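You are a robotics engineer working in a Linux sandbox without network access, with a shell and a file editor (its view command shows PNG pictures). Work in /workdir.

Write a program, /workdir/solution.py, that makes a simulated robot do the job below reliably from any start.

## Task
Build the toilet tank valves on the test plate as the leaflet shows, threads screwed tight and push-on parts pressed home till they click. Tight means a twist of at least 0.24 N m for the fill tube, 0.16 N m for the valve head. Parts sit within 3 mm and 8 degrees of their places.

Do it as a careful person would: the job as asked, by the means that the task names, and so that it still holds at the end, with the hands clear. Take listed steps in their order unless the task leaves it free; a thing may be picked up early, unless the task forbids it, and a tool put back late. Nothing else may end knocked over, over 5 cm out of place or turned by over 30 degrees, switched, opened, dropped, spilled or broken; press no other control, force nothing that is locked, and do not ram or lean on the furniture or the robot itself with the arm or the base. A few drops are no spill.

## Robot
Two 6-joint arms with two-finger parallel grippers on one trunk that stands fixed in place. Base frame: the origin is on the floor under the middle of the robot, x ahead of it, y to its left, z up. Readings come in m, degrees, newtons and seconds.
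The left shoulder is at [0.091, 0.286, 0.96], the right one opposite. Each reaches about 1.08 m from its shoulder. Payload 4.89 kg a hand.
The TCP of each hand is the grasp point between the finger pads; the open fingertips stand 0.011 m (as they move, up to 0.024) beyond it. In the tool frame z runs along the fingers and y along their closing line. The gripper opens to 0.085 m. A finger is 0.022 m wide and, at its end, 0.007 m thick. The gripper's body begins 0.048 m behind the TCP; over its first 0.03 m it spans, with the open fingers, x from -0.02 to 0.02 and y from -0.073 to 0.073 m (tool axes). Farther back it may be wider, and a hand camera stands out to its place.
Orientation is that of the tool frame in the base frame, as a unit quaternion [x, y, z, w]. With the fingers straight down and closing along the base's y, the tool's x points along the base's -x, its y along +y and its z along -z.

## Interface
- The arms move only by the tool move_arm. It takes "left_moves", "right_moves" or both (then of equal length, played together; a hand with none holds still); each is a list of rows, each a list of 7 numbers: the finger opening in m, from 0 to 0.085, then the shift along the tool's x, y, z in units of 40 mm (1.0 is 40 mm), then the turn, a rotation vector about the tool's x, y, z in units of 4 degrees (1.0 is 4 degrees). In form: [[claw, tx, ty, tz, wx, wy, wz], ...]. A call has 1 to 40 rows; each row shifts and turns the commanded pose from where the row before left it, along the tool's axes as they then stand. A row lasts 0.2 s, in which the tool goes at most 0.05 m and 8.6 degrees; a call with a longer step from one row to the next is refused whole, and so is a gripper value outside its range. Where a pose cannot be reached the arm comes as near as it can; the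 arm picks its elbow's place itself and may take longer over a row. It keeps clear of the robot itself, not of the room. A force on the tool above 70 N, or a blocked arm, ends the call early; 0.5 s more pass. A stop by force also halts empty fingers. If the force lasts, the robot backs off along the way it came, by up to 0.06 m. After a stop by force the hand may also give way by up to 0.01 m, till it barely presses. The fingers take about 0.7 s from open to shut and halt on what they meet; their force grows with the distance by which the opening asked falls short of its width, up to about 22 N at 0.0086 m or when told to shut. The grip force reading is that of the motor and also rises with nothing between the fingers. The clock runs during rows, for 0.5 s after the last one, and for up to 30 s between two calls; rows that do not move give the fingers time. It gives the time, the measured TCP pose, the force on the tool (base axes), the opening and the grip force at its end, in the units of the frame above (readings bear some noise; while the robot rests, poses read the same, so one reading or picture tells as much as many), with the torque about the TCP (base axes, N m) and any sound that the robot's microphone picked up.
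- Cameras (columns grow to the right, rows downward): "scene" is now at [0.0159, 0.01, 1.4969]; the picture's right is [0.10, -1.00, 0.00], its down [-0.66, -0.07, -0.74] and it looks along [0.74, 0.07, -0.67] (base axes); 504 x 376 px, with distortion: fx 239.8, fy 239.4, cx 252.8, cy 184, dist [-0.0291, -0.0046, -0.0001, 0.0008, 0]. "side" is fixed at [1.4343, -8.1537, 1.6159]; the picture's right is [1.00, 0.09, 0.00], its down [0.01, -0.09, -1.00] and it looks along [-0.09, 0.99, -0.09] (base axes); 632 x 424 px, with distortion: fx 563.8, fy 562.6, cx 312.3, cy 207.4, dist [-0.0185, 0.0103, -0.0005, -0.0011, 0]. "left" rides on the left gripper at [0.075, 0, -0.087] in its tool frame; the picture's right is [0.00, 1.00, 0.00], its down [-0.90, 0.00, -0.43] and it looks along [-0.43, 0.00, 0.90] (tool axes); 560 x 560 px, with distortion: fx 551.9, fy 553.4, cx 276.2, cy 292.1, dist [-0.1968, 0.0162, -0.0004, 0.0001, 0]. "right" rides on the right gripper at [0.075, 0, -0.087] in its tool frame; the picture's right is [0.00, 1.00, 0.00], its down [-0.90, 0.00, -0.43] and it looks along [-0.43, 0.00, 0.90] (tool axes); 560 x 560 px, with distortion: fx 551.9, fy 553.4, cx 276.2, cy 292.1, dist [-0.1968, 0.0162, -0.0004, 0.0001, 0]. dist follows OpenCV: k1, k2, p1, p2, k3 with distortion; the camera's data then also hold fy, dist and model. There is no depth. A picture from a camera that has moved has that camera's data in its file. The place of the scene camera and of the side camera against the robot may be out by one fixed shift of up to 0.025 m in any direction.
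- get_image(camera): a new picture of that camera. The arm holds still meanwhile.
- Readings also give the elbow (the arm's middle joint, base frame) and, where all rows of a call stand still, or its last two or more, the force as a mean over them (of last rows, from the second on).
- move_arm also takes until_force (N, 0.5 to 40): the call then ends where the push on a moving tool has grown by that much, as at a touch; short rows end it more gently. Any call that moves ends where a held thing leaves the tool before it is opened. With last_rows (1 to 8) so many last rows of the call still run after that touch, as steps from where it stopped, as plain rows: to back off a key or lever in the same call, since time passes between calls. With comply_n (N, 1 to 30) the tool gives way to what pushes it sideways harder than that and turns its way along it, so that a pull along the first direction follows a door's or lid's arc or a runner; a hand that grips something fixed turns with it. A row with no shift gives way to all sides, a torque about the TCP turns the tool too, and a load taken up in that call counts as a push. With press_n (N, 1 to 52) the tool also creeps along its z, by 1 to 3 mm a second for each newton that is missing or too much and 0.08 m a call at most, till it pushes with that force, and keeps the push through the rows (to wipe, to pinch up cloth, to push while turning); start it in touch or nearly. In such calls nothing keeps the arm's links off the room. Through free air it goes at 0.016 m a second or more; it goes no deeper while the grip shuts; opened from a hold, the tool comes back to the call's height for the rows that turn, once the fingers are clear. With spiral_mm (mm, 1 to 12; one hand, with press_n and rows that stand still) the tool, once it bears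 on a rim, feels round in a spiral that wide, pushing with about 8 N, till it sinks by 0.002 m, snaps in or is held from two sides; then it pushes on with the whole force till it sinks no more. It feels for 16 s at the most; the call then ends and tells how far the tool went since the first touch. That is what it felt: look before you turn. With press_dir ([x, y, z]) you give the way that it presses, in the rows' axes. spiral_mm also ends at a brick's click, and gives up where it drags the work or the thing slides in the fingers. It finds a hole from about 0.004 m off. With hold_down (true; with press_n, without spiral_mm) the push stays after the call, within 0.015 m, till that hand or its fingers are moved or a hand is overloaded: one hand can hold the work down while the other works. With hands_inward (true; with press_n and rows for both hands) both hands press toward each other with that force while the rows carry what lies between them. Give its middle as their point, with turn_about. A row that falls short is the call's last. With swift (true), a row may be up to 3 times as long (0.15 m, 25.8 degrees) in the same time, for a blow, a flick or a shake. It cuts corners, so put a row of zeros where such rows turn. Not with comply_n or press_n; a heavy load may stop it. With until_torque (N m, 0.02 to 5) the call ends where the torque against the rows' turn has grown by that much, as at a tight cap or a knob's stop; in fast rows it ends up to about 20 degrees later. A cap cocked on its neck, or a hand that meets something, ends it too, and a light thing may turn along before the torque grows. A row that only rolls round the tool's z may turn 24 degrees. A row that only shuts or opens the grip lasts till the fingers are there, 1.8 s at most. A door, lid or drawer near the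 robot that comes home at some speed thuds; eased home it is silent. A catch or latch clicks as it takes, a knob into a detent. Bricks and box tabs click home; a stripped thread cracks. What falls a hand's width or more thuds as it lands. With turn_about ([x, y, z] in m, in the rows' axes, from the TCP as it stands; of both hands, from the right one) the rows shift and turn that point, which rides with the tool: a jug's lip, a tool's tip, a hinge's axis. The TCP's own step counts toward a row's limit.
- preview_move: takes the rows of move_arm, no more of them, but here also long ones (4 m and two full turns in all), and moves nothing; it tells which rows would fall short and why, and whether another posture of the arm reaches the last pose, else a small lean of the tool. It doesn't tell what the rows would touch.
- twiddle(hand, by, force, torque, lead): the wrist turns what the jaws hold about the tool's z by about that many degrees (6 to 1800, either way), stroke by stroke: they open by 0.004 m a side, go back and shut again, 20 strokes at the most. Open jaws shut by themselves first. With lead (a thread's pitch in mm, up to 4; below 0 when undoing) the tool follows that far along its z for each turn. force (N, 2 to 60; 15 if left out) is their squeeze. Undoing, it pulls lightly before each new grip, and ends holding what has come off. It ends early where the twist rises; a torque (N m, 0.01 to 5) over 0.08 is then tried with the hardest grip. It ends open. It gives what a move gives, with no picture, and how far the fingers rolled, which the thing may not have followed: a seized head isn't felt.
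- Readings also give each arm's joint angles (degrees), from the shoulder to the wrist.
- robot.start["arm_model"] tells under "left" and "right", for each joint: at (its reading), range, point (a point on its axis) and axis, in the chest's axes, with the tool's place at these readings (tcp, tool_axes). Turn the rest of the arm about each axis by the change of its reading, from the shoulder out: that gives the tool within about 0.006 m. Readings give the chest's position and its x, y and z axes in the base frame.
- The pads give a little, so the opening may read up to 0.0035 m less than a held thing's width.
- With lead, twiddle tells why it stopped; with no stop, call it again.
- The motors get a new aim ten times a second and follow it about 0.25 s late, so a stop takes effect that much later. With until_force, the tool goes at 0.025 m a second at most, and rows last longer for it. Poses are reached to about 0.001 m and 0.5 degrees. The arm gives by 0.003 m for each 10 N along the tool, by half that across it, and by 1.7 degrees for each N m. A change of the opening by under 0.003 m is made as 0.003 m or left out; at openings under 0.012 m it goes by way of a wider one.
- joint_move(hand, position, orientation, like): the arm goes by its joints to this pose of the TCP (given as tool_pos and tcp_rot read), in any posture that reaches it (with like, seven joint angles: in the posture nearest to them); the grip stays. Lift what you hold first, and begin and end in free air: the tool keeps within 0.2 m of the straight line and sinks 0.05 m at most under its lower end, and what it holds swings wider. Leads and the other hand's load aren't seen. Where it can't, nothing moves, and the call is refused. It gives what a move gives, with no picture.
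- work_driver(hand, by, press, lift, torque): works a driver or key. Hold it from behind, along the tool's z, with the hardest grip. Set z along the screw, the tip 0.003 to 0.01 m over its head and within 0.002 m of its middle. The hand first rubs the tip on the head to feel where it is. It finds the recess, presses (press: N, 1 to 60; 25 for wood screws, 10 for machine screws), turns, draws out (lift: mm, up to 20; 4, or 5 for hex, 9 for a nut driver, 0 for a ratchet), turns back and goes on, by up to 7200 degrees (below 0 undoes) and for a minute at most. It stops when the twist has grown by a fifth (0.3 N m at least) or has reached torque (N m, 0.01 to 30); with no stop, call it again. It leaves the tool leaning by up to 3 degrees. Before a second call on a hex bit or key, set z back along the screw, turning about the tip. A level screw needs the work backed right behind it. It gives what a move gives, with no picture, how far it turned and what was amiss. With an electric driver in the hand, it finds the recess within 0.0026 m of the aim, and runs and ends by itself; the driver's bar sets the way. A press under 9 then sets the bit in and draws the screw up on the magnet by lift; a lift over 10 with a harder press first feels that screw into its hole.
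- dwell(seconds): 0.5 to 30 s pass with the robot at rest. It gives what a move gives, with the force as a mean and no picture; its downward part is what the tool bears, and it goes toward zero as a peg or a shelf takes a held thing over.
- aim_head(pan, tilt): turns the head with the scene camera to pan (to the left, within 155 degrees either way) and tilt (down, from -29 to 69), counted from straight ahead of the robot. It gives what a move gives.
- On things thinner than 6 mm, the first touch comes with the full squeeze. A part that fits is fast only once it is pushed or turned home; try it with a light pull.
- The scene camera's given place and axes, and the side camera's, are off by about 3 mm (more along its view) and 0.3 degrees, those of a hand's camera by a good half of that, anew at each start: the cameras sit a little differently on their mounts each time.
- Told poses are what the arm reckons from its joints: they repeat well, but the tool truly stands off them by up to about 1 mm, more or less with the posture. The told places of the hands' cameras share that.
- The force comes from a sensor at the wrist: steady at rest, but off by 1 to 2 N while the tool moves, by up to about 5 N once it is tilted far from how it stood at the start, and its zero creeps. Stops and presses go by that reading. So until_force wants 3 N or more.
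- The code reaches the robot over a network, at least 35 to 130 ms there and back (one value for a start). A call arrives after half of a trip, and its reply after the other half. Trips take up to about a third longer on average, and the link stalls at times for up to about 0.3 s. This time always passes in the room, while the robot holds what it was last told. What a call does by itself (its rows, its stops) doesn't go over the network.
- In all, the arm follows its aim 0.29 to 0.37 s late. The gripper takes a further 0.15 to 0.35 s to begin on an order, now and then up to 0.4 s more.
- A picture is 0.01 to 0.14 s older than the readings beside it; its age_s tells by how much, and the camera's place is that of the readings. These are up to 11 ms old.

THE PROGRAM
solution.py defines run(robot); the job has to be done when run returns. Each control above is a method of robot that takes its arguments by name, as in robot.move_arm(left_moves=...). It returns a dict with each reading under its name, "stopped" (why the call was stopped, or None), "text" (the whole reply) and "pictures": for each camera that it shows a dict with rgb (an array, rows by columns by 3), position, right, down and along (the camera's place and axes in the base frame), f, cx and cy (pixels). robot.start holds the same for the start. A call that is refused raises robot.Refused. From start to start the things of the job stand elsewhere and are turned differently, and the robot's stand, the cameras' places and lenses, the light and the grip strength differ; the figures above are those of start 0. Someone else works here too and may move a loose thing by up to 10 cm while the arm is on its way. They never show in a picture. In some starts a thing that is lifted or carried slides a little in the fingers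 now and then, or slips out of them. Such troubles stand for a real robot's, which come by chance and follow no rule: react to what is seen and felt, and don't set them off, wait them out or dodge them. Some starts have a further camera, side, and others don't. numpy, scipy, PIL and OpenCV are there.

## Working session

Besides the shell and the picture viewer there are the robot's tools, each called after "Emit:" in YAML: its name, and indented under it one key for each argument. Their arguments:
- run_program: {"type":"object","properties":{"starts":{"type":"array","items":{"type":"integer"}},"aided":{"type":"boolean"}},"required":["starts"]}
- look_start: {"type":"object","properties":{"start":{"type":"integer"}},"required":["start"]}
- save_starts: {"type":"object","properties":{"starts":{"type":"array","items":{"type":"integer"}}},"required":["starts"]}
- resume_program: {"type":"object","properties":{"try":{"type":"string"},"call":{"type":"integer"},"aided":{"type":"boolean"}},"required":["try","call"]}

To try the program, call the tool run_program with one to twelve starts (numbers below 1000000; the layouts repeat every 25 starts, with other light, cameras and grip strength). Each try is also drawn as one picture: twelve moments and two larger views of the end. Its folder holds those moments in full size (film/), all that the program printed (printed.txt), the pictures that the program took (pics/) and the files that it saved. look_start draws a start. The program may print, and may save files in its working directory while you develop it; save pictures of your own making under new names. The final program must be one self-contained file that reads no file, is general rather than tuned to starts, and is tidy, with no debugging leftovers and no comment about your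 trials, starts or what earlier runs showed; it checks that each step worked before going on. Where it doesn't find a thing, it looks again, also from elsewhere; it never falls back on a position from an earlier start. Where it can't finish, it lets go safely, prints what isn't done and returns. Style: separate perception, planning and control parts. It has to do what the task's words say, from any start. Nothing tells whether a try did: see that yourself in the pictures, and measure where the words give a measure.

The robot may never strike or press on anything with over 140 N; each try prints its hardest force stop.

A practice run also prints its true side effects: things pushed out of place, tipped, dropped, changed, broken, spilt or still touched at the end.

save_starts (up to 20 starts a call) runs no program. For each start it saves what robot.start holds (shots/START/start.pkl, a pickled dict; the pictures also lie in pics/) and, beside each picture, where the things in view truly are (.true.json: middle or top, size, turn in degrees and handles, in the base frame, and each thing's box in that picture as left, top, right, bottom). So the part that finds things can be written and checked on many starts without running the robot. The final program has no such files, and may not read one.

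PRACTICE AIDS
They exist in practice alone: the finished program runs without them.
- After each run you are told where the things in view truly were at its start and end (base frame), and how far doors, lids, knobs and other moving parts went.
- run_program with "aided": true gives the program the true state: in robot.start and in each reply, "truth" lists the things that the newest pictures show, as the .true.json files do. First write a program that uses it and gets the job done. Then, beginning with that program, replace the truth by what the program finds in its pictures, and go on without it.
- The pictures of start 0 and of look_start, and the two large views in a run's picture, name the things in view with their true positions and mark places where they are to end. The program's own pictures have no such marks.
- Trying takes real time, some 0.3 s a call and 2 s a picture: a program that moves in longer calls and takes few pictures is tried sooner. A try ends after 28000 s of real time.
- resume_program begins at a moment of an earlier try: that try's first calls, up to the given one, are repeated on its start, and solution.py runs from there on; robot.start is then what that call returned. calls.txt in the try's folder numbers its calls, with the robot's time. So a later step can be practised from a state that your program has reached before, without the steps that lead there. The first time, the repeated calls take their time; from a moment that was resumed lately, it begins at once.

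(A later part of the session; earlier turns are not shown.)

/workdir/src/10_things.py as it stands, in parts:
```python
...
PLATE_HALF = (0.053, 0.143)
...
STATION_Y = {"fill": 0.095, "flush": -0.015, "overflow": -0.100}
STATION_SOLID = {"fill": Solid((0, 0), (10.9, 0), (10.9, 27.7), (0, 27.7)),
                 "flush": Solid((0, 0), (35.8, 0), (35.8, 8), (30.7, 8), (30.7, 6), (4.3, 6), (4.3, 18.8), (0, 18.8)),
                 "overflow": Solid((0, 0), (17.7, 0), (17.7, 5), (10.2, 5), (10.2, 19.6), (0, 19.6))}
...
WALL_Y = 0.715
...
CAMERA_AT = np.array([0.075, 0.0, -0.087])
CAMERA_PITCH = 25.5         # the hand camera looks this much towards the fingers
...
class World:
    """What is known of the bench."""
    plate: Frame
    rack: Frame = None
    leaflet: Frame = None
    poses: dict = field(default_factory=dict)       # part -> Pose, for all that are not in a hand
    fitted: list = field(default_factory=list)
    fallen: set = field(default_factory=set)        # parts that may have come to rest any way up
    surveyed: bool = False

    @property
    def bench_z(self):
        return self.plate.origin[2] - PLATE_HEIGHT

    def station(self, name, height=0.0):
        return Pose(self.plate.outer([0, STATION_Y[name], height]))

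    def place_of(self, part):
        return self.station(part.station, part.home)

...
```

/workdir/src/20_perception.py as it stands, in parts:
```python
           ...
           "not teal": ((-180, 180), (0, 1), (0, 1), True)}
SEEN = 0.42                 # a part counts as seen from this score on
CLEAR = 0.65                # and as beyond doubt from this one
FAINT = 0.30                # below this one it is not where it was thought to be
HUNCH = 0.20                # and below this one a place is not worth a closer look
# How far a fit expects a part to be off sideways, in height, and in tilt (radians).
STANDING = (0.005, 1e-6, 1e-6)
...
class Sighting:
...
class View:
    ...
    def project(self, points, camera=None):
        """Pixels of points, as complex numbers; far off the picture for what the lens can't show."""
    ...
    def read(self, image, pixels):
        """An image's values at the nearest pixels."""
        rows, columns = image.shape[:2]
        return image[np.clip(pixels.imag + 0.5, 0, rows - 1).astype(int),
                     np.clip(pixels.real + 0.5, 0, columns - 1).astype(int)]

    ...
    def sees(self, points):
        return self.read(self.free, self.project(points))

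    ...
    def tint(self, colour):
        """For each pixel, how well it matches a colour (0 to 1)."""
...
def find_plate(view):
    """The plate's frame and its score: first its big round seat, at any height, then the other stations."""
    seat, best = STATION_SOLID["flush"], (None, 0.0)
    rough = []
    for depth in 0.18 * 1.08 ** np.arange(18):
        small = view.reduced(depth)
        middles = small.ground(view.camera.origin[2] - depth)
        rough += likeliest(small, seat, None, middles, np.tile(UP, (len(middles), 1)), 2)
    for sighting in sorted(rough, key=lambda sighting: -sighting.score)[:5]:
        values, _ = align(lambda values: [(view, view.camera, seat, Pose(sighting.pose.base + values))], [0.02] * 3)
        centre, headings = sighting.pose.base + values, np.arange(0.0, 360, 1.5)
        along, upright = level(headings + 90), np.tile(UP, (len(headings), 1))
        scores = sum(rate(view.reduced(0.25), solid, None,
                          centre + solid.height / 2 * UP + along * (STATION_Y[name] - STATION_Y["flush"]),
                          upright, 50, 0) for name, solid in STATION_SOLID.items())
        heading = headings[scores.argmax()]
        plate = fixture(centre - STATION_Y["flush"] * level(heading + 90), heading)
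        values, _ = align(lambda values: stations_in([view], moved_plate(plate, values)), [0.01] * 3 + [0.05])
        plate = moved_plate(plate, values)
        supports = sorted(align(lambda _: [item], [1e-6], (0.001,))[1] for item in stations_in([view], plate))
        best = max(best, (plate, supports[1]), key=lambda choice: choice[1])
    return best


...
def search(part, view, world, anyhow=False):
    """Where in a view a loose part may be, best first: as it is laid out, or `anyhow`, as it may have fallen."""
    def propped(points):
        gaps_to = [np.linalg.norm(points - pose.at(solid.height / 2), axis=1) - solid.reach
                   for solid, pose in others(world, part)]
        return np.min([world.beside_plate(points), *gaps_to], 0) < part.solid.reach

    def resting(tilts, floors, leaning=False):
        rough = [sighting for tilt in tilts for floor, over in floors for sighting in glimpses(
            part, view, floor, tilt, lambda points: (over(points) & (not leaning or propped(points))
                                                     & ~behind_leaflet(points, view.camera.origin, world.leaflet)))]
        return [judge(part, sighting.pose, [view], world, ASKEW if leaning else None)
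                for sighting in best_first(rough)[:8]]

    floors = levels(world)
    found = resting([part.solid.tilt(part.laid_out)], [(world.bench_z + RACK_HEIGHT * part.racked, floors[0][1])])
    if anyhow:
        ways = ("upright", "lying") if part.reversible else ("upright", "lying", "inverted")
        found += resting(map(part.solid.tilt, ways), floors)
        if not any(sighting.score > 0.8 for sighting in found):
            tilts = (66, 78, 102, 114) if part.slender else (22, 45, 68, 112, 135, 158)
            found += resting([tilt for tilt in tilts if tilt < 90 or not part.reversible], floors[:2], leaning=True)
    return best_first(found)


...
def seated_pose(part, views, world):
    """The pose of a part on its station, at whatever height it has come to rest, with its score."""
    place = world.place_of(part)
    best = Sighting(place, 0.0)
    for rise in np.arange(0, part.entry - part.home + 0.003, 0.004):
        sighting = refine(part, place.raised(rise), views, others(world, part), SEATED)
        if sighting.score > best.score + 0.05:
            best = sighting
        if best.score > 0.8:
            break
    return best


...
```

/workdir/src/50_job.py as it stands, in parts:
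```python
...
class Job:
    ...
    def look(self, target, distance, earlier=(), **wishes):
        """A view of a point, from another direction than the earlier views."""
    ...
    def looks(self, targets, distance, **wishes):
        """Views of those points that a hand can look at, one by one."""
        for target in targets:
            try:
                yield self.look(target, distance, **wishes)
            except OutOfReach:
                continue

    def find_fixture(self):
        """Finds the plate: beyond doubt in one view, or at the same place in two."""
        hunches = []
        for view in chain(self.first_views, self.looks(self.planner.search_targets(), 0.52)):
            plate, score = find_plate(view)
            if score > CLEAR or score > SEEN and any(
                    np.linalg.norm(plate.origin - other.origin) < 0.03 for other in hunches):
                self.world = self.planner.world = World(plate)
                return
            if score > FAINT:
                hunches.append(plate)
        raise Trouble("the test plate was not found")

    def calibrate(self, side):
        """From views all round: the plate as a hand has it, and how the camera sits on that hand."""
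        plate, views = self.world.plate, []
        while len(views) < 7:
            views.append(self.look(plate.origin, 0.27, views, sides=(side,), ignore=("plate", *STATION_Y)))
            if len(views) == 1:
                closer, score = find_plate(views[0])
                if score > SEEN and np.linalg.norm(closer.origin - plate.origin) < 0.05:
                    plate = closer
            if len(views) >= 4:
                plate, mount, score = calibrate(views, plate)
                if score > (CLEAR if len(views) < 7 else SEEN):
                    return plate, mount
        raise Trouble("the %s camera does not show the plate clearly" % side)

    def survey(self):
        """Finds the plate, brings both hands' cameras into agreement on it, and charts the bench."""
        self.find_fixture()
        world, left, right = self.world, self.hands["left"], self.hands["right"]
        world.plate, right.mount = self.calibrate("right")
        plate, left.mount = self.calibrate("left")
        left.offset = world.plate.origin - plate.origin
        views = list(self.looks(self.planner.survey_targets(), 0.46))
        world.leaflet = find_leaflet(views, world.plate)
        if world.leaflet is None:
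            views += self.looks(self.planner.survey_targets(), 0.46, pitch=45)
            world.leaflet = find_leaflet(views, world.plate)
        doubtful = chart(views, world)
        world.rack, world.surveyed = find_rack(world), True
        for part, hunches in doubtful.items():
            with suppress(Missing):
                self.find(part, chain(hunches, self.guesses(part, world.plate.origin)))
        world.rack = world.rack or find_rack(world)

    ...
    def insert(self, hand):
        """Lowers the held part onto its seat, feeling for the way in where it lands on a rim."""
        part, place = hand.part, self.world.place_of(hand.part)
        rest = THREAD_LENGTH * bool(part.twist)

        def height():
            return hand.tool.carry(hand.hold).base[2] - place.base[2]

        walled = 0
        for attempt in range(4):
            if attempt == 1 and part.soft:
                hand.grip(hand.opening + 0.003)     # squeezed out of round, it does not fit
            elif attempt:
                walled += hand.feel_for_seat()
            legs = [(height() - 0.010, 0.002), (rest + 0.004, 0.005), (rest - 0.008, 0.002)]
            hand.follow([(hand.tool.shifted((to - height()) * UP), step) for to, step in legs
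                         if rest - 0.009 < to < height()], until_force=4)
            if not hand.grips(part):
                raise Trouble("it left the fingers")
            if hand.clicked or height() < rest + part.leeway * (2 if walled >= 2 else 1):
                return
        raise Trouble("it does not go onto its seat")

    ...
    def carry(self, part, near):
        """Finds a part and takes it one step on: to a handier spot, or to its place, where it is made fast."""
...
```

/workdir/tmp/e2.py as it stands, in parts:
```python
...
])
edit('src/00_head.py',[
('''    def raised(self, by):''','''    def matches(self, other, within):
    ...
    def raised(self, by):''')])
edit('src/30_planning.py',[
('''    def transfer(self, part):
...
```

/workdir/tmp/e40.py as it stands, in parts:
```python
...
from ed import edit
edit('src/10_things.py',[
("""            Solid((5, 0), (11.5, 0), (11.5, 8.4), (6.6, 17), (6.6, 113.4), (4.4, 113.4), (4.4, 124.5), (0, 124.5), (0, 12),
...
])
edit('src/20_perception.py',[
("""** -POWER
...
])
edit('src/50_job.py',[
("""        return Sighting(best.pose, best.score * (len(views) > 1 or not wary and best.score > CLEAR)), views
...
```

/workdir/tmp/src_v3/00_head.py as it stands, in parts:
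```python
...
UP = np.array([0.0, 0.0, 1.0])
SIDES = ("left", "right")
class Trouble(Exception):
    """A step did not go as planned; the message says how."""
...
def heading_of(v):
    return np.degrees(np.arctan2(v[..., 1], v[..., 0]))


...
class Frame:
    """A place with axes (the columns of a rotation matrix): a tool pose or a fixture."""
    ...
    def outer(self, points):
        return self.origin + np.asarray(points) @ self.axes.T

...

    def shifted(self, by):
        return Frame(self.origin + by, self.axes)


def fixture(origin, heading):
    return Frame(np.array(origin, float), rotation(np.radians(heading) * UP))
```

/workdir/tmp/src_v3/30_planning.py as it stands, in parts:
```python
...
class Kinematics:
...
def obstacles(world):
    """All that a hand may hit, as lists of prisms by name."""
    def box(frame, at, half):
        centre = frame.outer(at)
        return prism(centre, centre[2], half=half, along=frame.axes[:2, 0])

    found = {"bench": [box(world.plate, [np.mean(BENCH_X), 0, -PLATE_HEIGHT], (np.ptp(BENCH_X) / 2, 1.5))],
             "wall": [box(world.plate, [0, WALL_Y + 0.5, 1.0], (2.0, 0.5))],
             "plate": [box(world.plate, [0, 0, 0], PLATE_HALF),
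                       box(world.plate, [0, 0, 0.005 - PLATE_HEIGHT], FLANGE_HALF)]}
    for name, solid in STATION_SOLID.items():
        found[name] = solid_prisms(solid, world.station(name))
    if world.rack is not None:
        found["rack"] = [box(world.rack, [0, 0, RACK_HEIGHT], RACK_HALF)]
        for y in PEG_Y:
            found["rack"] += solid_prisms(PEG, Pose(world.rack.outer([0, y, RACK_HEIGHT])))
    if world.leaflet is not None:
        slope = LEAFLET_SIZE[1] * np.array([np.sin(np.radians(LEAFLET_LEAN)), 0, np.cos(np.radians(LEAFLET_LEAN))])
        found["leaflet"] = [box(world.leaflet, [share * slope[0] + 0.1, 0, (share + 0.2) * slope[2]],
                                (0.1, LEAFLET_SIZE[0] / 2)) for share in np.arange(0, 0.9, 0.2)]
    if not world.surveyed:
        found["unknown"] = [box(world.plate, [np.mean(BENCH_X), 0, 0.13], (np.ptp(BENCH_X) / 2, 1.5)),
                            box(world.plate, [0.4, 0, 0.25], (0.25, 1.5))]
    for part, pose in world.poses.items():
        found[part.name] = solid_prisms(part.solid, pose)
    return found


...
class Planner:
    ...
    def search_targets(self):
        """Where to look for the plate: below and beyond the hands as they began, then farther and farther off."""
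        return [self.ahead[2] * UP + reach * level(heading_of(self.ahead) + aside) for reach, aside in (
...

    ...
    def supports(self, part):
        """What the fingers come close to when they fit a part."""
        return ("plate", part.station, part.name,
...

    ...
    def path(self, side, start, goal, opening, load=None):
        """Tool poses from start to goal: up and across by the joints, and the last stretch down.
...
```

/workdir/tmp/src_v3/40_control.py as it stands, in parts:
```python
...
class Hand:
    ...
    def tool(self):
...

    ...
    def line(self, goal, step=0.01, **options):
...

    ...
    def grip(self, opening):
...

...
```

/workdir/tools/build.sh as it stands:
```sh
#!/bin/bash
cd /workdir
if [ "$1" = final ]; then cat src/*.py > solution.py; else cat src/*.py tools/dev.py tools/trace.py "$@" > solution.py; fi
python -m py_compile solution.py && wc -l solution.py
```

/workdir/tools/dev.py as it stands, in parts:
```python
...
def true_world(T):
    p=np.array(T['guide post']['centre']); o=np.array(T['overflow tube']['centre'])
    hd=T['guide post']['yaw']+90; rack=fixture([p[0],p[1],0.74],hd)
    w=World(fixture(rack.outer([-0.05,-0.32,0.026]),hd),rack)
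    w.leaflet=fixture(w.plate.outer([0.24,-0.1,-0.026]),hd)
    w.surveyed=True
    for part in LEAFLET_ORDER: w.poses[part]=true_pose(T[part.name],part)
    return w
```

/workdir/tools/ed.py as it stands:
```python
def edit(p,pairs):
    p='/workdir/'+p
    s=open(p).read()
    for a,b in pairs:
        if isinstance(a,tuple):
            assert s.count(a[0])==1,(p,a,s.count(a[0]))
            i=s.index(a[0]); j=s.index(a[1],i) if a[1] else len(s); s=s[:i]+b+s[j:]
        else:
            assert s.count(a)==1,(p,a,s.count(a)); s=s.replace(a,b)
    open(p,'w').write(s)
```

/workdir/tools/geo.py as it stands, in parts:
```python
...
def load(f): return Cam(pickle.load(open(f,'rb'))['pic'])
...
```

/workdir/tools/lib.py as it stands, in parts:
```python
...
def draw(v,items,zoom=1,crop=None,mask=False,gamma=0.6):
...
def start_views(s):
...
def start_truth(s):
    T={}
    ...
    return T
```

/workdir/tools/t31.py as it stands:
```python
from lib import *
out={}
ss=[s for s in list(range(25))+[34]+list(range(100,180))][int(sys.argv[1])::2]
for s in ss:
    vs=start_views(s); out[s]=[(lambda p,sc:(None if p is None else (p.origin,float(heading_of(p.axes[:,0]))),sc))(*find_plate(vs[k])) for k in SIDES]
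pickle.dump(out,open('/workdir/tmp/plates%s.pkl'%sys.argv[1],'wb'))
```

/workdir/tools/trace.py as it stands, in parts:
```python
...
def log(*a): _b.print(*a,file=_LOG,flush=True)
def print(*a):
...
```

```bash
cd /workdir && cat > tools/t32.py <<'EOF'
from lib import *
R={**pickle.load(open('/workdir/tmp/plates0.pkl','rb')),**pickle.load(open('/workdir/tmp/plates1.pkl','rb'))}
n=0; worst=[]
for s in sorted(R):
    T=start_truth(s); pl=true_world(T).plate
    st=pickle.load(open(f'/workdir/shots/{s}/start.pkl','rb'))
    between=np.mean([st[k+'_tool_pos'] for k in SIDES],0)
    txt='%3d plate %s hd %3.0f dh %5.1f'%(s,pl.origin[:2],heading_of(pl.axes[:,0]),heading_of(between)-heading_of(pl.origin))
    bad=False
    for p,sc in R[s]:
        if p is None: txt+=' | none'; continue
        e=(p[0]-pl.origin)*1e3; dh=(p[1]-heading_of(pl.axes[:,0])+180)%360-180
        txt+=' | %.2f %s %.1f'%(sc,e.round(),dh)
        if sc>SEEN and (np.linalg.norm(e)>15 or abs(dh)>1.5): bad=True
    if max(sc for p,sc in R[s])<CLEAR: n+=1; bad=True
    worst.append(heading_of(between)-heading_of(pl.origin))
    if bad: print(txt)
print(n,len(R),np.percentile(worst,[0,10,50,90,100]))
EOF
python tools/t32.py
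```

```text
  0 plate [ 0.87 -0.07] hd   0 dh  17.2 | 0.09 [-42. 450. -87.] -5.0 | 0.50 [-10.  -3.   5.] -2.6
  4 plate [ 0.87 -0.07] hd   0 dh  20.7 | 0.08 [ 104.  517. -241.] 43.6 | 0.65 [-8. -1.  3.] -2.6
  6 plate [ 0.82 -0.07] hd   0 dh   2.0 | 0.36 [ -19.    6. -238.] -102.1 | 0.20 [ 254.  -11. -325.] 178.0
  8 plate [ 0.82 -0.02] hd   0 dh  17.1 | 0.38 [  84.  286. -192.] -106.3 | 0.30 [-15.  -2.   9.] -2.2
  9 plate [ 0.82 -0.17] hd   0 dh   5.9 | 0.45 [ -72.  230. -159.] -5.4 | 0.48 [ 2.  0. -2.] -2.5
 11 plate [ 0.87 -0.12] hd   0 dh  12.2 | 0.20 [ 156.  383. -223.] 81.7 | 0.61 [ 5. -1. -4.] -0.1
 12 plate [ 0.82 -0.02] hd   0 dh  12.4 | 0.46 [ -29.  431. -168.] 169.3 | 0.80 [ 1.  0. -2.] -0.2
 13 plate [ 0.82 -0.17] hd   0 dh   2.8 | 0.25 [  11.  156. -191.] -132.9 | 0.20 [-126. -199.  -71.] -34.2
 14 plate [ 0.82 -0.07] hd   0 dh   2.3 | 0.05 [ -90.  -41. -201.] 83.6 | 0.05 [-135. -259.  -24.] -73.4
 17 plate [ 0.82 -0.07] hd   0 dh  13.4 | 0.23 [ -81.  155. -195.] -1.3 | 0.52 [-10.  -2.   2.] -2.3
 19 plate [ 0.82 -0.12] hd   0 dh  15.6 | 0.10 [ -40.  371. -201.] 162.3 | 0.49 [ 1. -0. -8.] 3.0
 20 plate [ 0.82 -0.12] hd   0 dh   6.4 | 0.41 [  66.  469. -161.] -127.9 | 0.25 [ 176.  -13. -232.] -63.6
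 21 plate [ 0.87 -0.07] hd   0 dh   9.8 | 0.22 [-119.  315.  -91.] -70.0 | 0.37 [ 9.  2. -6.] -3.3
 22 plate [ 0.82 -0.07] hd   0 dh  -0.6 | 0.20 [  -1.  120. -249.] 75.2 | 0.23 [  31. -224.   22.] 40.3
 23 plate [ 0.82 -0.17] hd   0 dh   2.7 | 0.20 [ 109.  367. -361.] 145.4 | 0.43 [-124. -306.  -67.] -178.3
 24 plate [ 0.82 -0.17] hd   0 dh   6.1 | 0.30 [ 229.  527. -370.] 65.4 | 0.61 [  6.   1. -21.] 3.3
 34 plate [ 0.82 -0.17] hd   0 dh   1.2 | 0.27 [ -43.  234. -245.] -5.5 | 0.65 [ -2.   2. -15.] 3.6
101 plate [ 0.82 -0.02] hd   0 dh  17.1 | 0.27 [  42.  290. -209.] -168.2 | 0.47 [ 6.  4. -3.] 0.7
102 plate [ 0.82 -0.12] hd   0 dh  18.5 | 0.38 [ -39.  274. -185.] -0.3 | 0.58 [-9. -2.  4.] -2.9
105 plate [ 0.87 -0.07] hd   0 dh  19.1 | 0.39 [-17. 404. -60.] -86.2 | 0.51 [-12.   0.   4.] -2.7
106 plate [ 0.82 -0.07] hd   0 dh   4.8 | 0.33 [278. 279. -53.] -51.3 | 0.31 [ 179.  -45. -258.] -179.5
109 plate [ 0.82 -0.17] hd   0 dh   2.9 | 0.35 [ -56.  191. -294.] -3.7 | 0.29 [-108. -149.  -35.] -94.2
110 plate [ 0.87 -0.07] hd   0 dh  10.8 | 0.42 [ -38.  265. -181.] -109.1 | 0.81 [3. 4. 0.] 0.3Traceback (most recent call last):
  File "/workdir/tools/t32.py", line 5, in <module>
    T=start_truth(s); pl=true_world(T).plate
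                         ~~~~~~~~~~^^^
  File "<string>", line 1531, in true_world
KeyError: 'valve seal'
```

```bash
cd /workdir && cat > tools/t32.py <<'EOF'
from lib import *
R={**pickle.load(open('/workdir/tmp/plates0.pkl','rb')),**pickle.load(open('/workdir/tmp/plates1.pkl','rb'))}
n=0; worst=[]; false=[]; plates={}
for s in sorted(R):
    T={**start_truth(s%25),**start_truth(s)}; pl=true_world(T).plate
    st=pickle.load(open(f'/workdir/shots/{s}/start.pkl','rb'))
    between=np.mean([st[k+'_tool_pos'] for k in SIDES],0)
    plates.setdefault(s%25,set()).add((*map(float,pl.origin[:2].round(2)),round(float(heading_of(pl.axes[:,0])))))
    for p,sc in R[s]:
        if p is None: continue
        e=(p[0]-pl.origin)*1e3; dh=(p[1]-heading_of(pl.axes[:,0])+180)%360-180
        if np.linalg.norm(e)>40 or abs(dh)>10: false.append(sc)
        elif sc>SEEN and (np.linalg.norm(e)>15 or abs(dh)>2.5): print(s,'%.2f'%sc,e.round(),'%.1f'%dh,end='; ')
    if max(sc for p,sc in R[s])<CLEAR: n+=1
    worst.append(heading_of(between)-heading_of(pl.origin))
print(); print(n,len(R),np.percentile(worst,[0,10,50,90,100]),'false',np.sort(false)[::-1][:12])
print(plates)
EOF
python tools/t32.py
```

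```text
0 0.50 [-10.  -3.   5.] -2.6; 4 0.65 [-8. -1.  3.] -2.6; 9 0.48 [ 2.  0. -2.] -2.5; 19 0.49 [ 1. -0. -8.] 3.0; 24 0.61 [  6.   1. -21.] 3.3; 34 0.65 [ -2.   2. -15.] 3.6; 102 0.58 [-9. -2.  4.] -2.9; 105 0.51 [-12.   0.   4.] -2.7; 115 0.57 [  1.   2. -16.] 3.5; 117 0.60 [-2. -3. -5.] 4.1; 127 0.49 [-11.  -3.   5.] 3.3; 133 0.49 [  1.   2. -13.] 4.4; 137 0.63 [  5.   1. -12.] 4.6; 140 0.55 [  3.   4. -16.] 3.4; 142 0.51 [-13.  -4.  10.] 3.1; 148 0.56 [-8. -2.  6.] -2.7; 149 0.58 [ -1.   2. -13.] 3.1; 150 0.58 [-9. -1.  1.] -2.7; 157 0.55 [  2.   1. -14.] 4.0; 164 0.63 [-1.  2. -7.] 4.1; 166 0.54 [-6.  0.  2.] -3.0; 171 0.56 [-15.  -4.   5.] -2.3; 178 0.51 [ 10.  -0. -13.] -1.2; 
64 106 [-2.99  2.51 12.03 17.54 21.94] false [0.61 0.52 0.48 0.46 0.45 0.44 0.43 0.42 0.42 0.42 0.42 0.41]
{0: {(0.87, -0.07, 0)}, 1: {(0.82, -0.02, 0)}, 2: {(0.82, -0.12, 0)}, 3: {(0.73, 0.42, 45)}, 4: {(0.87, -0.07, 0)}, 5: {(0.87, -0.07, 0)}, 6: {(0.82, -0.07, 0)}, 7: {(0.82, -0.07, 0)}, 8: {(0.82, -0.02, 0)}, 9: {(0.82, -0.17, 0)}, 10: {(0.87, -0.07, 0)}, 11: {(0.87, -0.12, 0)}, 12: {(0.82, -0.02, 0)}, 13: {(0.82, -0.17, 0)}, 14: {(0.82, -0.07, 0)}, 15: {(0.82, -0.07, 0)}, 16: {(0.82, -0.12, 0)}, 17: {(0.82, -0.07, 0)}, 18: {(0.82, -0.17, 0)}, 19: {(0.82, -0.12, 0)}, 20: {(0.82, -0.12, 0)}, 21: {(0.87, -0.07, 0)}, 22: {(0.82, -0.07, 0)}, 23: {(0.82, -0.17, 0)}, 24: {(0.82, -0.17, 0)}}
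```

```bash
cd /workdir && for d in runs/022_start* runs/019_start*; do echo -n "$(basename $d): "; grep "^find_plate\|^calibrate" $d/log.txt | awk '{printf "%s%s ", substr($1,1,1),$2}'; echo; done
```

```text
022_start25: f0.18 f0.20 f0.72 f0.85 c0.90 f0.88 c0.88 
022_start26: f0.26 f0.84 f0.81 c0.89 f0.86 c0.88 
022_start27: f0.28 f0.53 f0.49 f0.81 c0.84 f0.89 c0.87 
022_start28: f0.32 f0.30 f0.52 f0.79 f0.88 c0.79 f0.58 c0.88 
022_start29: f0.13 f0.53 f0.36 f0.71 f0.85 c0.87 f0.45 c0.86 
022_start30: f0.34 f0.55 f0.35 f0.74 f0.82 c0.85 f0.86 c0.87 
022_start31: f0.29 f0.11 f0.62 f0.81 f0.90 c0.87 f0.89 c0.90 
022_start32: f0.27 f0.61 f0.55 f0.91 c0.88 f0.86 c0.87 
022_start33: f0.23 f0.50 f0.73 f0.84 c0.88 f0.83 c0.87 
022_start34: f0.27 f0.65 
022_start35: f0.52 f0.42 f0.62 f0.78 f0.85 c0.88 f0.90 c0.89 
022_start36: f0.46 f0.94 f0.82 c0.88 f0.47 c0.88 
019_start12: f0.45 f0.80 f0.85 c0.90 f0.87 c0.86 
019_start14: f0.05 f0.05 f0.86 f0.89 c0.87 f0.91 c0.90 
019_start15: f0.27 f0.66 f0.89 c0.87 f0.85 c0.90 
019_start17: f0.23 f0.53 f0.56 f0.93 c0.87 f0.90 c0.88 
019_start18: f0.33 f0.83 f0.90 c0.90 f0.85 c0.89 
019_start20: f0.43 f0.28 f0.80 f0.90 c0.88 f0.90 c0.88 
019_start21: f0.23 f0.37 f0.78 f0.83 c0.87 f0.89 c0.88 
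019_start22: f0.22 f0.23 f0.84 f0.90 c0.88 f0.85 c0.89 
019_start23: f0.23 f0.42 f0.83 f0.90 c0.87 f0.45 c0.74 
019_start24: f0.35 f0.61 f0.56 f0.91 c0.86 f0.81 c0.86 
019_start8: f0.38 f0.31 f0.47 f0.81 f0.89 c0.85 f0.88 c0.87 
```

```bash
cd /workdir && cat > tmp/e41.py <<'EOF'
import sys; sys.path.insert(0,'/workdir/tools')
from ed import edit
edit('src/10_things.py',[
("""    surveyed: bool = False
""","""    calibrated: bool = False                        # till then the plate's frame is only a rough one
    surveyed: bool = False                          # till then anything may stand on the bench
"""),
])
edit('src/20_perception.py',[
("""SEEN = 0.42                 # a part counts as seen from this score on
CLEAR = 0.65                # and as beyond doubt from this one
FAINT = 0.30                # below this one it is not where it was thought to be
HUNCH = 0.20                # and below this one a place is not worth a closer look
""","""SEEN = 0.42                 # a part counts as seen from this score on,
CLEAR = 0.65                # as clearly seen from this one,
CERTAIN = 0.80              # and from this one there is no need to look for a better fit
FAINT = 0.30                # below this one it is not where it was thought to be
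HUNCH = 0.20                # and below this one a place is not worth a closer look
"""),
("if not any(sighting.score > 0.8 for sighting in found):","if not any(sighting.score > CERTAIN for sighting in found):"),
("        if best.score > 0.8:\n","        if best.score > CERTAIN:\n"),
])
edit('src/30_planning.py',[
("""             "wall": [box(world.plate, [0, WALL_Y + 0.5, 1.0], (2.0, 0.5))],
""",""),
("""    if world.rack is not None:
        found["rack"] = [box""","""    if world.calibrated:
        found["wall"] = [box(world.plate, [0, WALL_Y + 0.5, 1.0], (2.0, 0.5))]
    if world.rack is not None:
        found["rack"] = [box"""),
])
edit('src/50_job.py',[
(("    def find_fixture(self):","    def survey(self):"),'''    def find_fixture(self):
        """Finds the plate: for certain in one view, or at the same place in two."""
        hunches = []
        for view in chain(self.first_views, self.looks(self.planner.search_targets(), 0.52)):
            plate, score = find_plate(view)
            if score > FAINT:
                hunches.append((score, plate))
                alike = [(merit, other) for merit, other in hunches if alike_frames(plate, other)]
                score, plate = max(alike, key=lambda hunch: hunch[0])
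                if score > (SEEN if len(alike) > 1 else CERTAIN):
                    self.world = self.planner.world = World(plate)
                    return
        raise Trouble("the test plate was not found")

    def calibrate(self, side):
        """From views all round: the plate as a hand has it, and how the camera sits on that hand."""
        plate, views, merit = self.world.plate, [], CERTAIN if self.world.calibrated else SEEN
        while len(views) < 7:
            views.append(self.look(plate.origin, 0.27, views, sides=(side,), ignore=("plate", *STATION_Y)))
            if merit < CERTAIN:
                closer, score = find_plate(views[-1])
                if score > merit and alike_frames(plate, closer):
                    plate, merit = closer, score
            if len(views) >= 4:
                plate, mount, score = calibrate(views, plate)
                if score > (CLEAR if len(views) < 7 else SEEN):
                    return plate, mount
        raise Trouble("the %s camera does not show the plate clearly" % side)

'''),
("""        world.plate, right.mount = self.calibrate("right")
""","""        world.plate, right.mount = self.calibrate("right")
        world.calibrated = True
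"""),
("""            if attempt == 1 and part.soft:
                hand.grip(hand.opening + 0.003)     # squeezed out of round, it does not fit
""","""            if attempt == 2 and part.soft:
                hand.grip(hand.opening + 0.003)     # squeezed out of round, it may not fit
"""),
("for attempt in range(4):\n            if attempt == 2","for attempt in range(5):\n            if attempt == 3"),
])
edit('src/50_job.py',[
("alike = [(merit, other) for merit, other in hunches if alike_frames(plate, other)]","alike = [(merit, other) for merit, other in hunches if plate.matches(other)]"),
("alike_frames(plate, closer)","plate.matches(closer)"),
])
edit('src/00_head.py',[
("""    def shifted(self, by):
        return Frame(self.origin + by, self.axes)
""","""    def shifted(self, by):
        return Frame(self.origin + by, self.axes)

    def matches(self, other):
        return np.linalg.norm(self.origin - other.origin) < 0.04 and self.axes[:, 0] @ other.axes[:, 0] > 0.98
"""),
])
EOF
python tmp/e41.py && sed -i 's/w.surveyed=True/w.surveyed=w.calibrated=True/' tools/dev.py && tools/build.sh && sed -n '/def insert/,/def seat/p' src/50_job.py; grep -h "chart leaflet" runs/022_start*/log.txt runs/019_start*/log.txt | head -30
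```

```text
2111 solution.py
    def insert(self, hand):
        """Lowers the held part onto its seat, feeling for the way in where it lands on a rim."""
        part, place = hand.part, self.world.place_of(hand.part)
        rest = THREAD_LENGTH * bool(part.twist)

        def height():
            return hand.tool.carry(hand.hold).base[2] - place.base[2]

        walled = 0
        for attempt in range(5):
            if attempt == 3 and part.soft:
                hand.grip(hand.opening + 0.003)     # squeezed out of round, it may not fit
            elif attempt:
                walled += hand.feel_for_seat()
            legs = [(height() - 0.010, 0.002), (rest + 0.004, 0.005), (rest - 0.008, 0.002)]
            hand.follow([(hand.tool.shifted((to - height()) * UP), step) for to, step in legs
                         if rest - 0.009 < to < height()], until_force=4)
            if not hand.grips(part):
                raise Trouble("it left the fingers")
            if hand.clicked or height() < rest + part.leeway * (2 if walled >= 2 else 1):
                return
        raise Trouble("it does not go onto its seat")

    def seat(self, hand):
chart leaflet [ 148. -156.  -26.] rack False
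chart leaflet [ 226. -116.  -26.] rack False
chart leaflet [232. -84. -26.] rack False
chart leaflet [202. -52. -26.] rack False
chart leaflet [196.  36. -26.] rack False
chart leaflet [202.  84. -26.] rack False
chart leaflet [256. -36. -26.] rack False
chart leaflet [214. -12. -26.] rack False
chart leaflet [238.  52. -26.] rack False
chart leaflet [ 160. -116.  -26.] rack False
chart leaflet [232.  76. -26.] rack False
chart leaflet [178.  36. -26.] rack False
chart leaflet [ 238. -172.  -26.] rack False
chart leaflet [244. -68. -26.] rack False
chart leaflet [232. -60. -26.] rack False
chart leaflet [ 226. -124.  -26.] rack False
chart leaflet [ 184. -124.  -26.] rack False
chart leaflet [196.  44. -26.] rack False
chart leaflet [ 172. -108.  -26.] rack False
chart leaflet [ 172. -140.  -26.] rack False
chart leaflet [226.  44. -26.] rack False
chart leaflet [232.  60. -26.] rack False
```

```bash
cd /workdir && cat > tools/t33.py <<'EOF'
from lib import *
R={**pickle.load(open('/workdir/tmp/plates0.pkl','rb')),**pickle.load(open('/workdir/tmp/plates1.pkl','rb'))}
false=[]
for s in sorted(R):
    T={**start_truth(s%25),**start_truth(s)}; pl=true_world(T).plate
    for k,(p,sc) in zip(SIDES,R[s]):
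        if p is None: continue
        e=(p[0]-pl.origin)*1e3; dh=(p[1]-heading_of(pl.axes[:,0])+180)%360-180
        if np.linalg.norm(e)>40 or abs(dh)>10: false.append((sc,s,k,p,e))
false.sort(key=lambda f:-f[0]); ims=[]
for sc,s,k,p,e in false[:14]: print('%.2f'%sc,s,k,e.round(),round(p[1]))
for sc,s,k,p,e in false[:3]:
    w=World(fixture(*p)); ims.append(draw(start_views(s)[k],[(so,w.station(n)) for n,so in STATION_SOLID.items()]))
cv2.imwrite('/workdir/tmp/m.png',np.hstack(ims))
EOF
python tools/t33.py
```

```text
0.61 172 right [ -79.   36. -100.] 88
0.52 127 left [ -69.  237. -256.] -11
0.48 152 left [ -53.  235. -232.] -8
0.46 12 left [ -29.  431. -168.] 169
0.45 9 left [ -72.  230. -159.] -5
0.44 148 left [ -85.   54. -168.] -8
0.43 23 right [-124. -306.  -67.] -178
0.42 159 left [ -31.  190. -272.] -8
0.42 110 left [ -38.  265. -181.] -109
0.42 176 left [ 149.  339. -318.] 151
0.42 126 left [ 242.  300. -323.] 148
0.41 122 right [-72.  35. -97.] 87
0.41 139 left [  58.  407. -141.] -78
0.41 147 left [ -78.  282. -107.] 24
```

View /workdir/tmp/m.png

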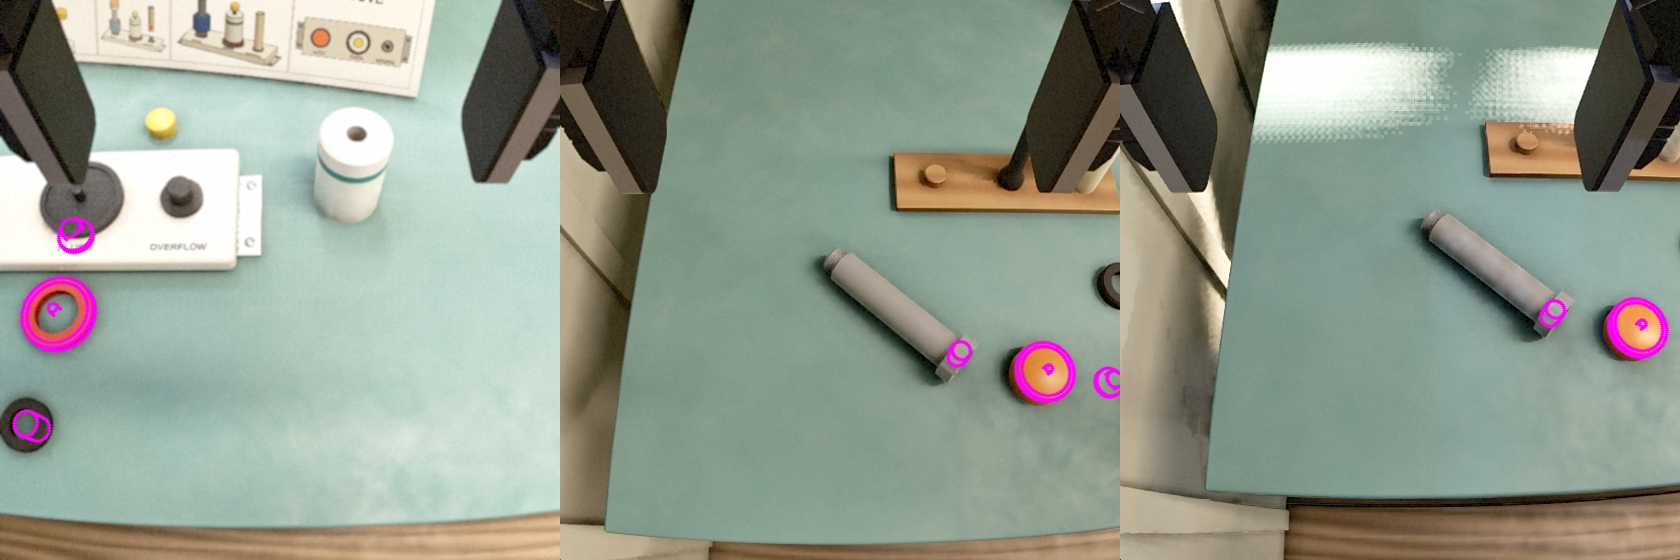

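```bash
cd /workdir && cat > tmp/e42.py <<'EOF'
import sys; sys.path.insert(0,'/workdir/tools')
from ed import edit
edit('src/20_perception.py',[
("""        best = max(best, (plate, supports[1]), key=lambda choice: choice[1])
    return best
""","""        best = max(best, (plate, supports[1] * plated(view, plate)), key=lambda choice: choice[1])
    return best


def plated(view, plate):
    \"\"\"How far the place of a plate's top is without the bench's colour (0 to 1).\"\"\"
    x, y = np.meshgrid(np.linspace(-0.85, 0.85, 7) * PLATE_HALF[0], np.linspace(-0.9, 0.9, 15) * PLATE_HALF[1])
    points = plate.outer(np.stack([x.ravel(), y.ravel(), np.zeros(x.size)], -1))
    return min(view.read(view.tint("not teal"), view.project(points)).sum() / (0.8 * view.sees(points).sum() + 1), 1)
"""),
])
EOF
python tmp/e42.py; (OMP_NUM_THREADS=1 python tools/t31.py 0 & OMP_NUM_THREADS=1 python tools/t31.py 1; wait); python tools/t32.py | cut -c1-1200 | head -2
```

```text
0 0.50 [-10.  -3.   5.] -2.6; 4 0.65 [-8. -1.  3.] -2.6; 9 0.48 [ 2.  0. -2.] -2.5; 19 0.49 [ 1. -0. -8.] 3.0; 24 0.61 [  6.   1. -21.] 3.3; 34 0.65 [ -2.   2. -15.] 3.6; 102 0.58 [-9. -2.  4.] -2.9; 105 0.51 [-12.   0.   4.] -2.7; 115 0.57 [  1.   2. -16.] 3.5; 117 0.60 [-2. -3. -5.] 4.1; 127 0.49 [-11.  -3.   5.] 3.3; 133 0.49 [  1.   2. -13.] 4.4; 137 0.63 [  5.   1. -12.] 4.6; 140 0.55 [  3.   4. -16.] 3.4; 142 0.51 [-13.  -4.  10.] 3.1; 148 0.56 [-8. -2.  6.] -2.7; 149 0.58 [ -1.   2. -13.] 3.1; 150 0.58 [-9. -1.  1.] -2.7; 157 0.55 [  2.   1. -14.] 4.0; 164 0.63 [-1.  2. -7.] 4.1; 166 0.54 [-6.  0.  2.] -3.0; 171 0.56 [-15.  -4.   5.] -2.3; 178 0.51 [ 10.  -0. -13.] -1.2; 
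64 106 [-2.99  2.51 12.03 17.54 21.94] false [0.38 0.34 0.34 0.33 0.32 0.31 0.31 0.3  0.3  0.29 0.28 0.27]
```

```bash
cd /workdir && grep -n "def plated" src/20_perception.py && grep -n "calibrated" src/*.py && cat > tools/dry.py <<'EOF'
# kinematic dry run of the whole job with perception replaced by truth
import sys; sys.path.insert(0,'/workdir/tools')
import lib
from lib import *
G=lib.__dict__
exec(open('/workdir/src/40_control.py').read()+open('/workdir/src/50_job.py').read(),G)
Hand,Job=G['Hand'],G['Job']
import re as _re
LEAF={}
for f in sorted(glob.glob('/workdir/runs/0[12]*_start*/log.txt')):
    m=_re.search(r'chart leaflet \[(.*?)\]',open(f).read())
    if m: LEAF[int(f.split('start')[1].split('/')[0])%25]=np.array(m.group(1).split(),float)/1e3
class R:
    Refused=KeyError
    def __init__(s,st): s.start=st
class V:
    def __init__(s,tool):
        s.tool=tool; c,sn=np.cos(np.radians(CAMERA_PITCH)),np.sin(np.radians(CAMERA_PITCH))
        s.camera=Frame(tool.outer(CAMERA_AT),tool.axes@np.array([[0,1,0],[-c,0,-sn],[-sn,0,c]]).T)
def follow(h,legs,wait=0,**o):
    if legs:
        t=legs[-1][0]; h.reading=dict(h.reading,**{h.side+'_tool_pos':t.origin-h.offset,h.side+'_tcp_rot':Rotation.from_matrix(t.axes).as_quat()})
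    h.reading=dict(h.reading,**{h.side+'_width':h.part.width if h.part else max(h.opening,0)})
Hand.follow=follow
Hand.view=lambda h,p=None:V(h.tool)
Hand.grips=lambda h,p:True
def _press(h,*a,**k): h.clicked=True
Hand.press=_press
Hand.twiddle=lambda h,*a:True
def one(s):
    rng=np.random.default_rng(s)
    st=pickle.load(open(f'/workdir/shots/{s}/start.pkl','rb'))
    T={}
    for k in range(s%25,180,25):
        if os.path.exists(f'/workdir/shots/{k}'): T.update(start_truth(k))
    T.update(start_truth(s)); tw=true_world(T); cnt=[0]; msgs=[]
    def fp(v):
        cnt[0]+=1
        if cnt[0]<=2+s%3: return None,0
        return G['moved_plate'](tw.plate,rng.uniform(-1,1,4)*(0.012,0.005,0.02,0.08)),0.85
    G['find_plate']=fp
    G['calibrate']=lambda vs,p:(tw.plate,None,0.9)
    G['find_leaflet']=lambda vs,p:fixture(tw.plate.outer(LEAF.get(s%25,(0.24,-0.1,-0.026))),heading_of(tw.plate.axes[:,0]))
    def chart(vs,w):
        if len(vs)<6: msgs.append('survey views %d'%len(vs))
        w.poses.update(tw.poses); return {}
    G['chart']=chart; G['notice']=lambda v,w:None
    G['locate']=lambda p,g,vs,w:Sighting(g,0.9)
    G['showing']=lambda *a:[]
    G['held_pose']=lambda p,h,v:Sighting(h,0.9)
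    G['seated_pose']=lambda p,vs,w:Sighting(w.place_of(p),0.9)
    def insert(j,h): h.line(h.tool.shifted((j.world.place_of(h.part).base[2]-h.tool.carry(h.hold).base[2])*UP))
    Job.insert=insert
    G['print']=lambda *a:msgs.append(' '.join(a))
    G['run'](R(st)); return msgs
if __name__=='__main__':
    for s in eval(sys.argv[1]):
        t=time.time()
        try: m=one(s)
        except Exception as e:
            import traceback; m=[traceback.format_exc()[-600:]]
        print(s,'%.0fs'%(time.time()-t),m,flush=True)
EOF
python tools/dry.py "[34,3]"
```

```text
412:def plated(view, plate):
src/10_things.py:169:    calibrated: bool = False                        # till then the plate's frame is only a rough one
src/30_planning.py:154:    if world.calibrated:
src/50_job.py:72:        plate, views, merit = self.world.plate, [], CERTAIN if self.world.calibrated else SEEN
src/50_job.py:90:        world.calibrated = True
34 10s []
3 8s []
```

```bash
cd /workdir && (OMP_NUM_THREADS=1 python tools/dry.py "(list(range(25))+list(range(100,180)))[0::2]" > tmp/dry0.txt & OMP_NUM_THREADS=1 python tools/dry.py "(list(range(25))+list(range(100,180)))[1::2]" > tmp/dry1.txt; wait); cat tmp/dry0.txt tmp/dry1.txt | wc -l; cat tmp/dry0.txt tmp/dry1.txt | grep -v "\[\]$" | cut -c1-400
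```

```text
Still running in the background as job /tmp/bash_jobs.1000/b0a10c1930f8 (pid 7413).
```

```bash
cat /tmp/bash_jobs.1000/b0a10c1930f8/stdout /tmp/bash_jobs.1000/b0a10c1930f8/stderr
```

```text
105
```

```bash
cd /workdir && tools/build.sh && cp -r src tmp/src_v4
```

```text
2118 solution.py
```

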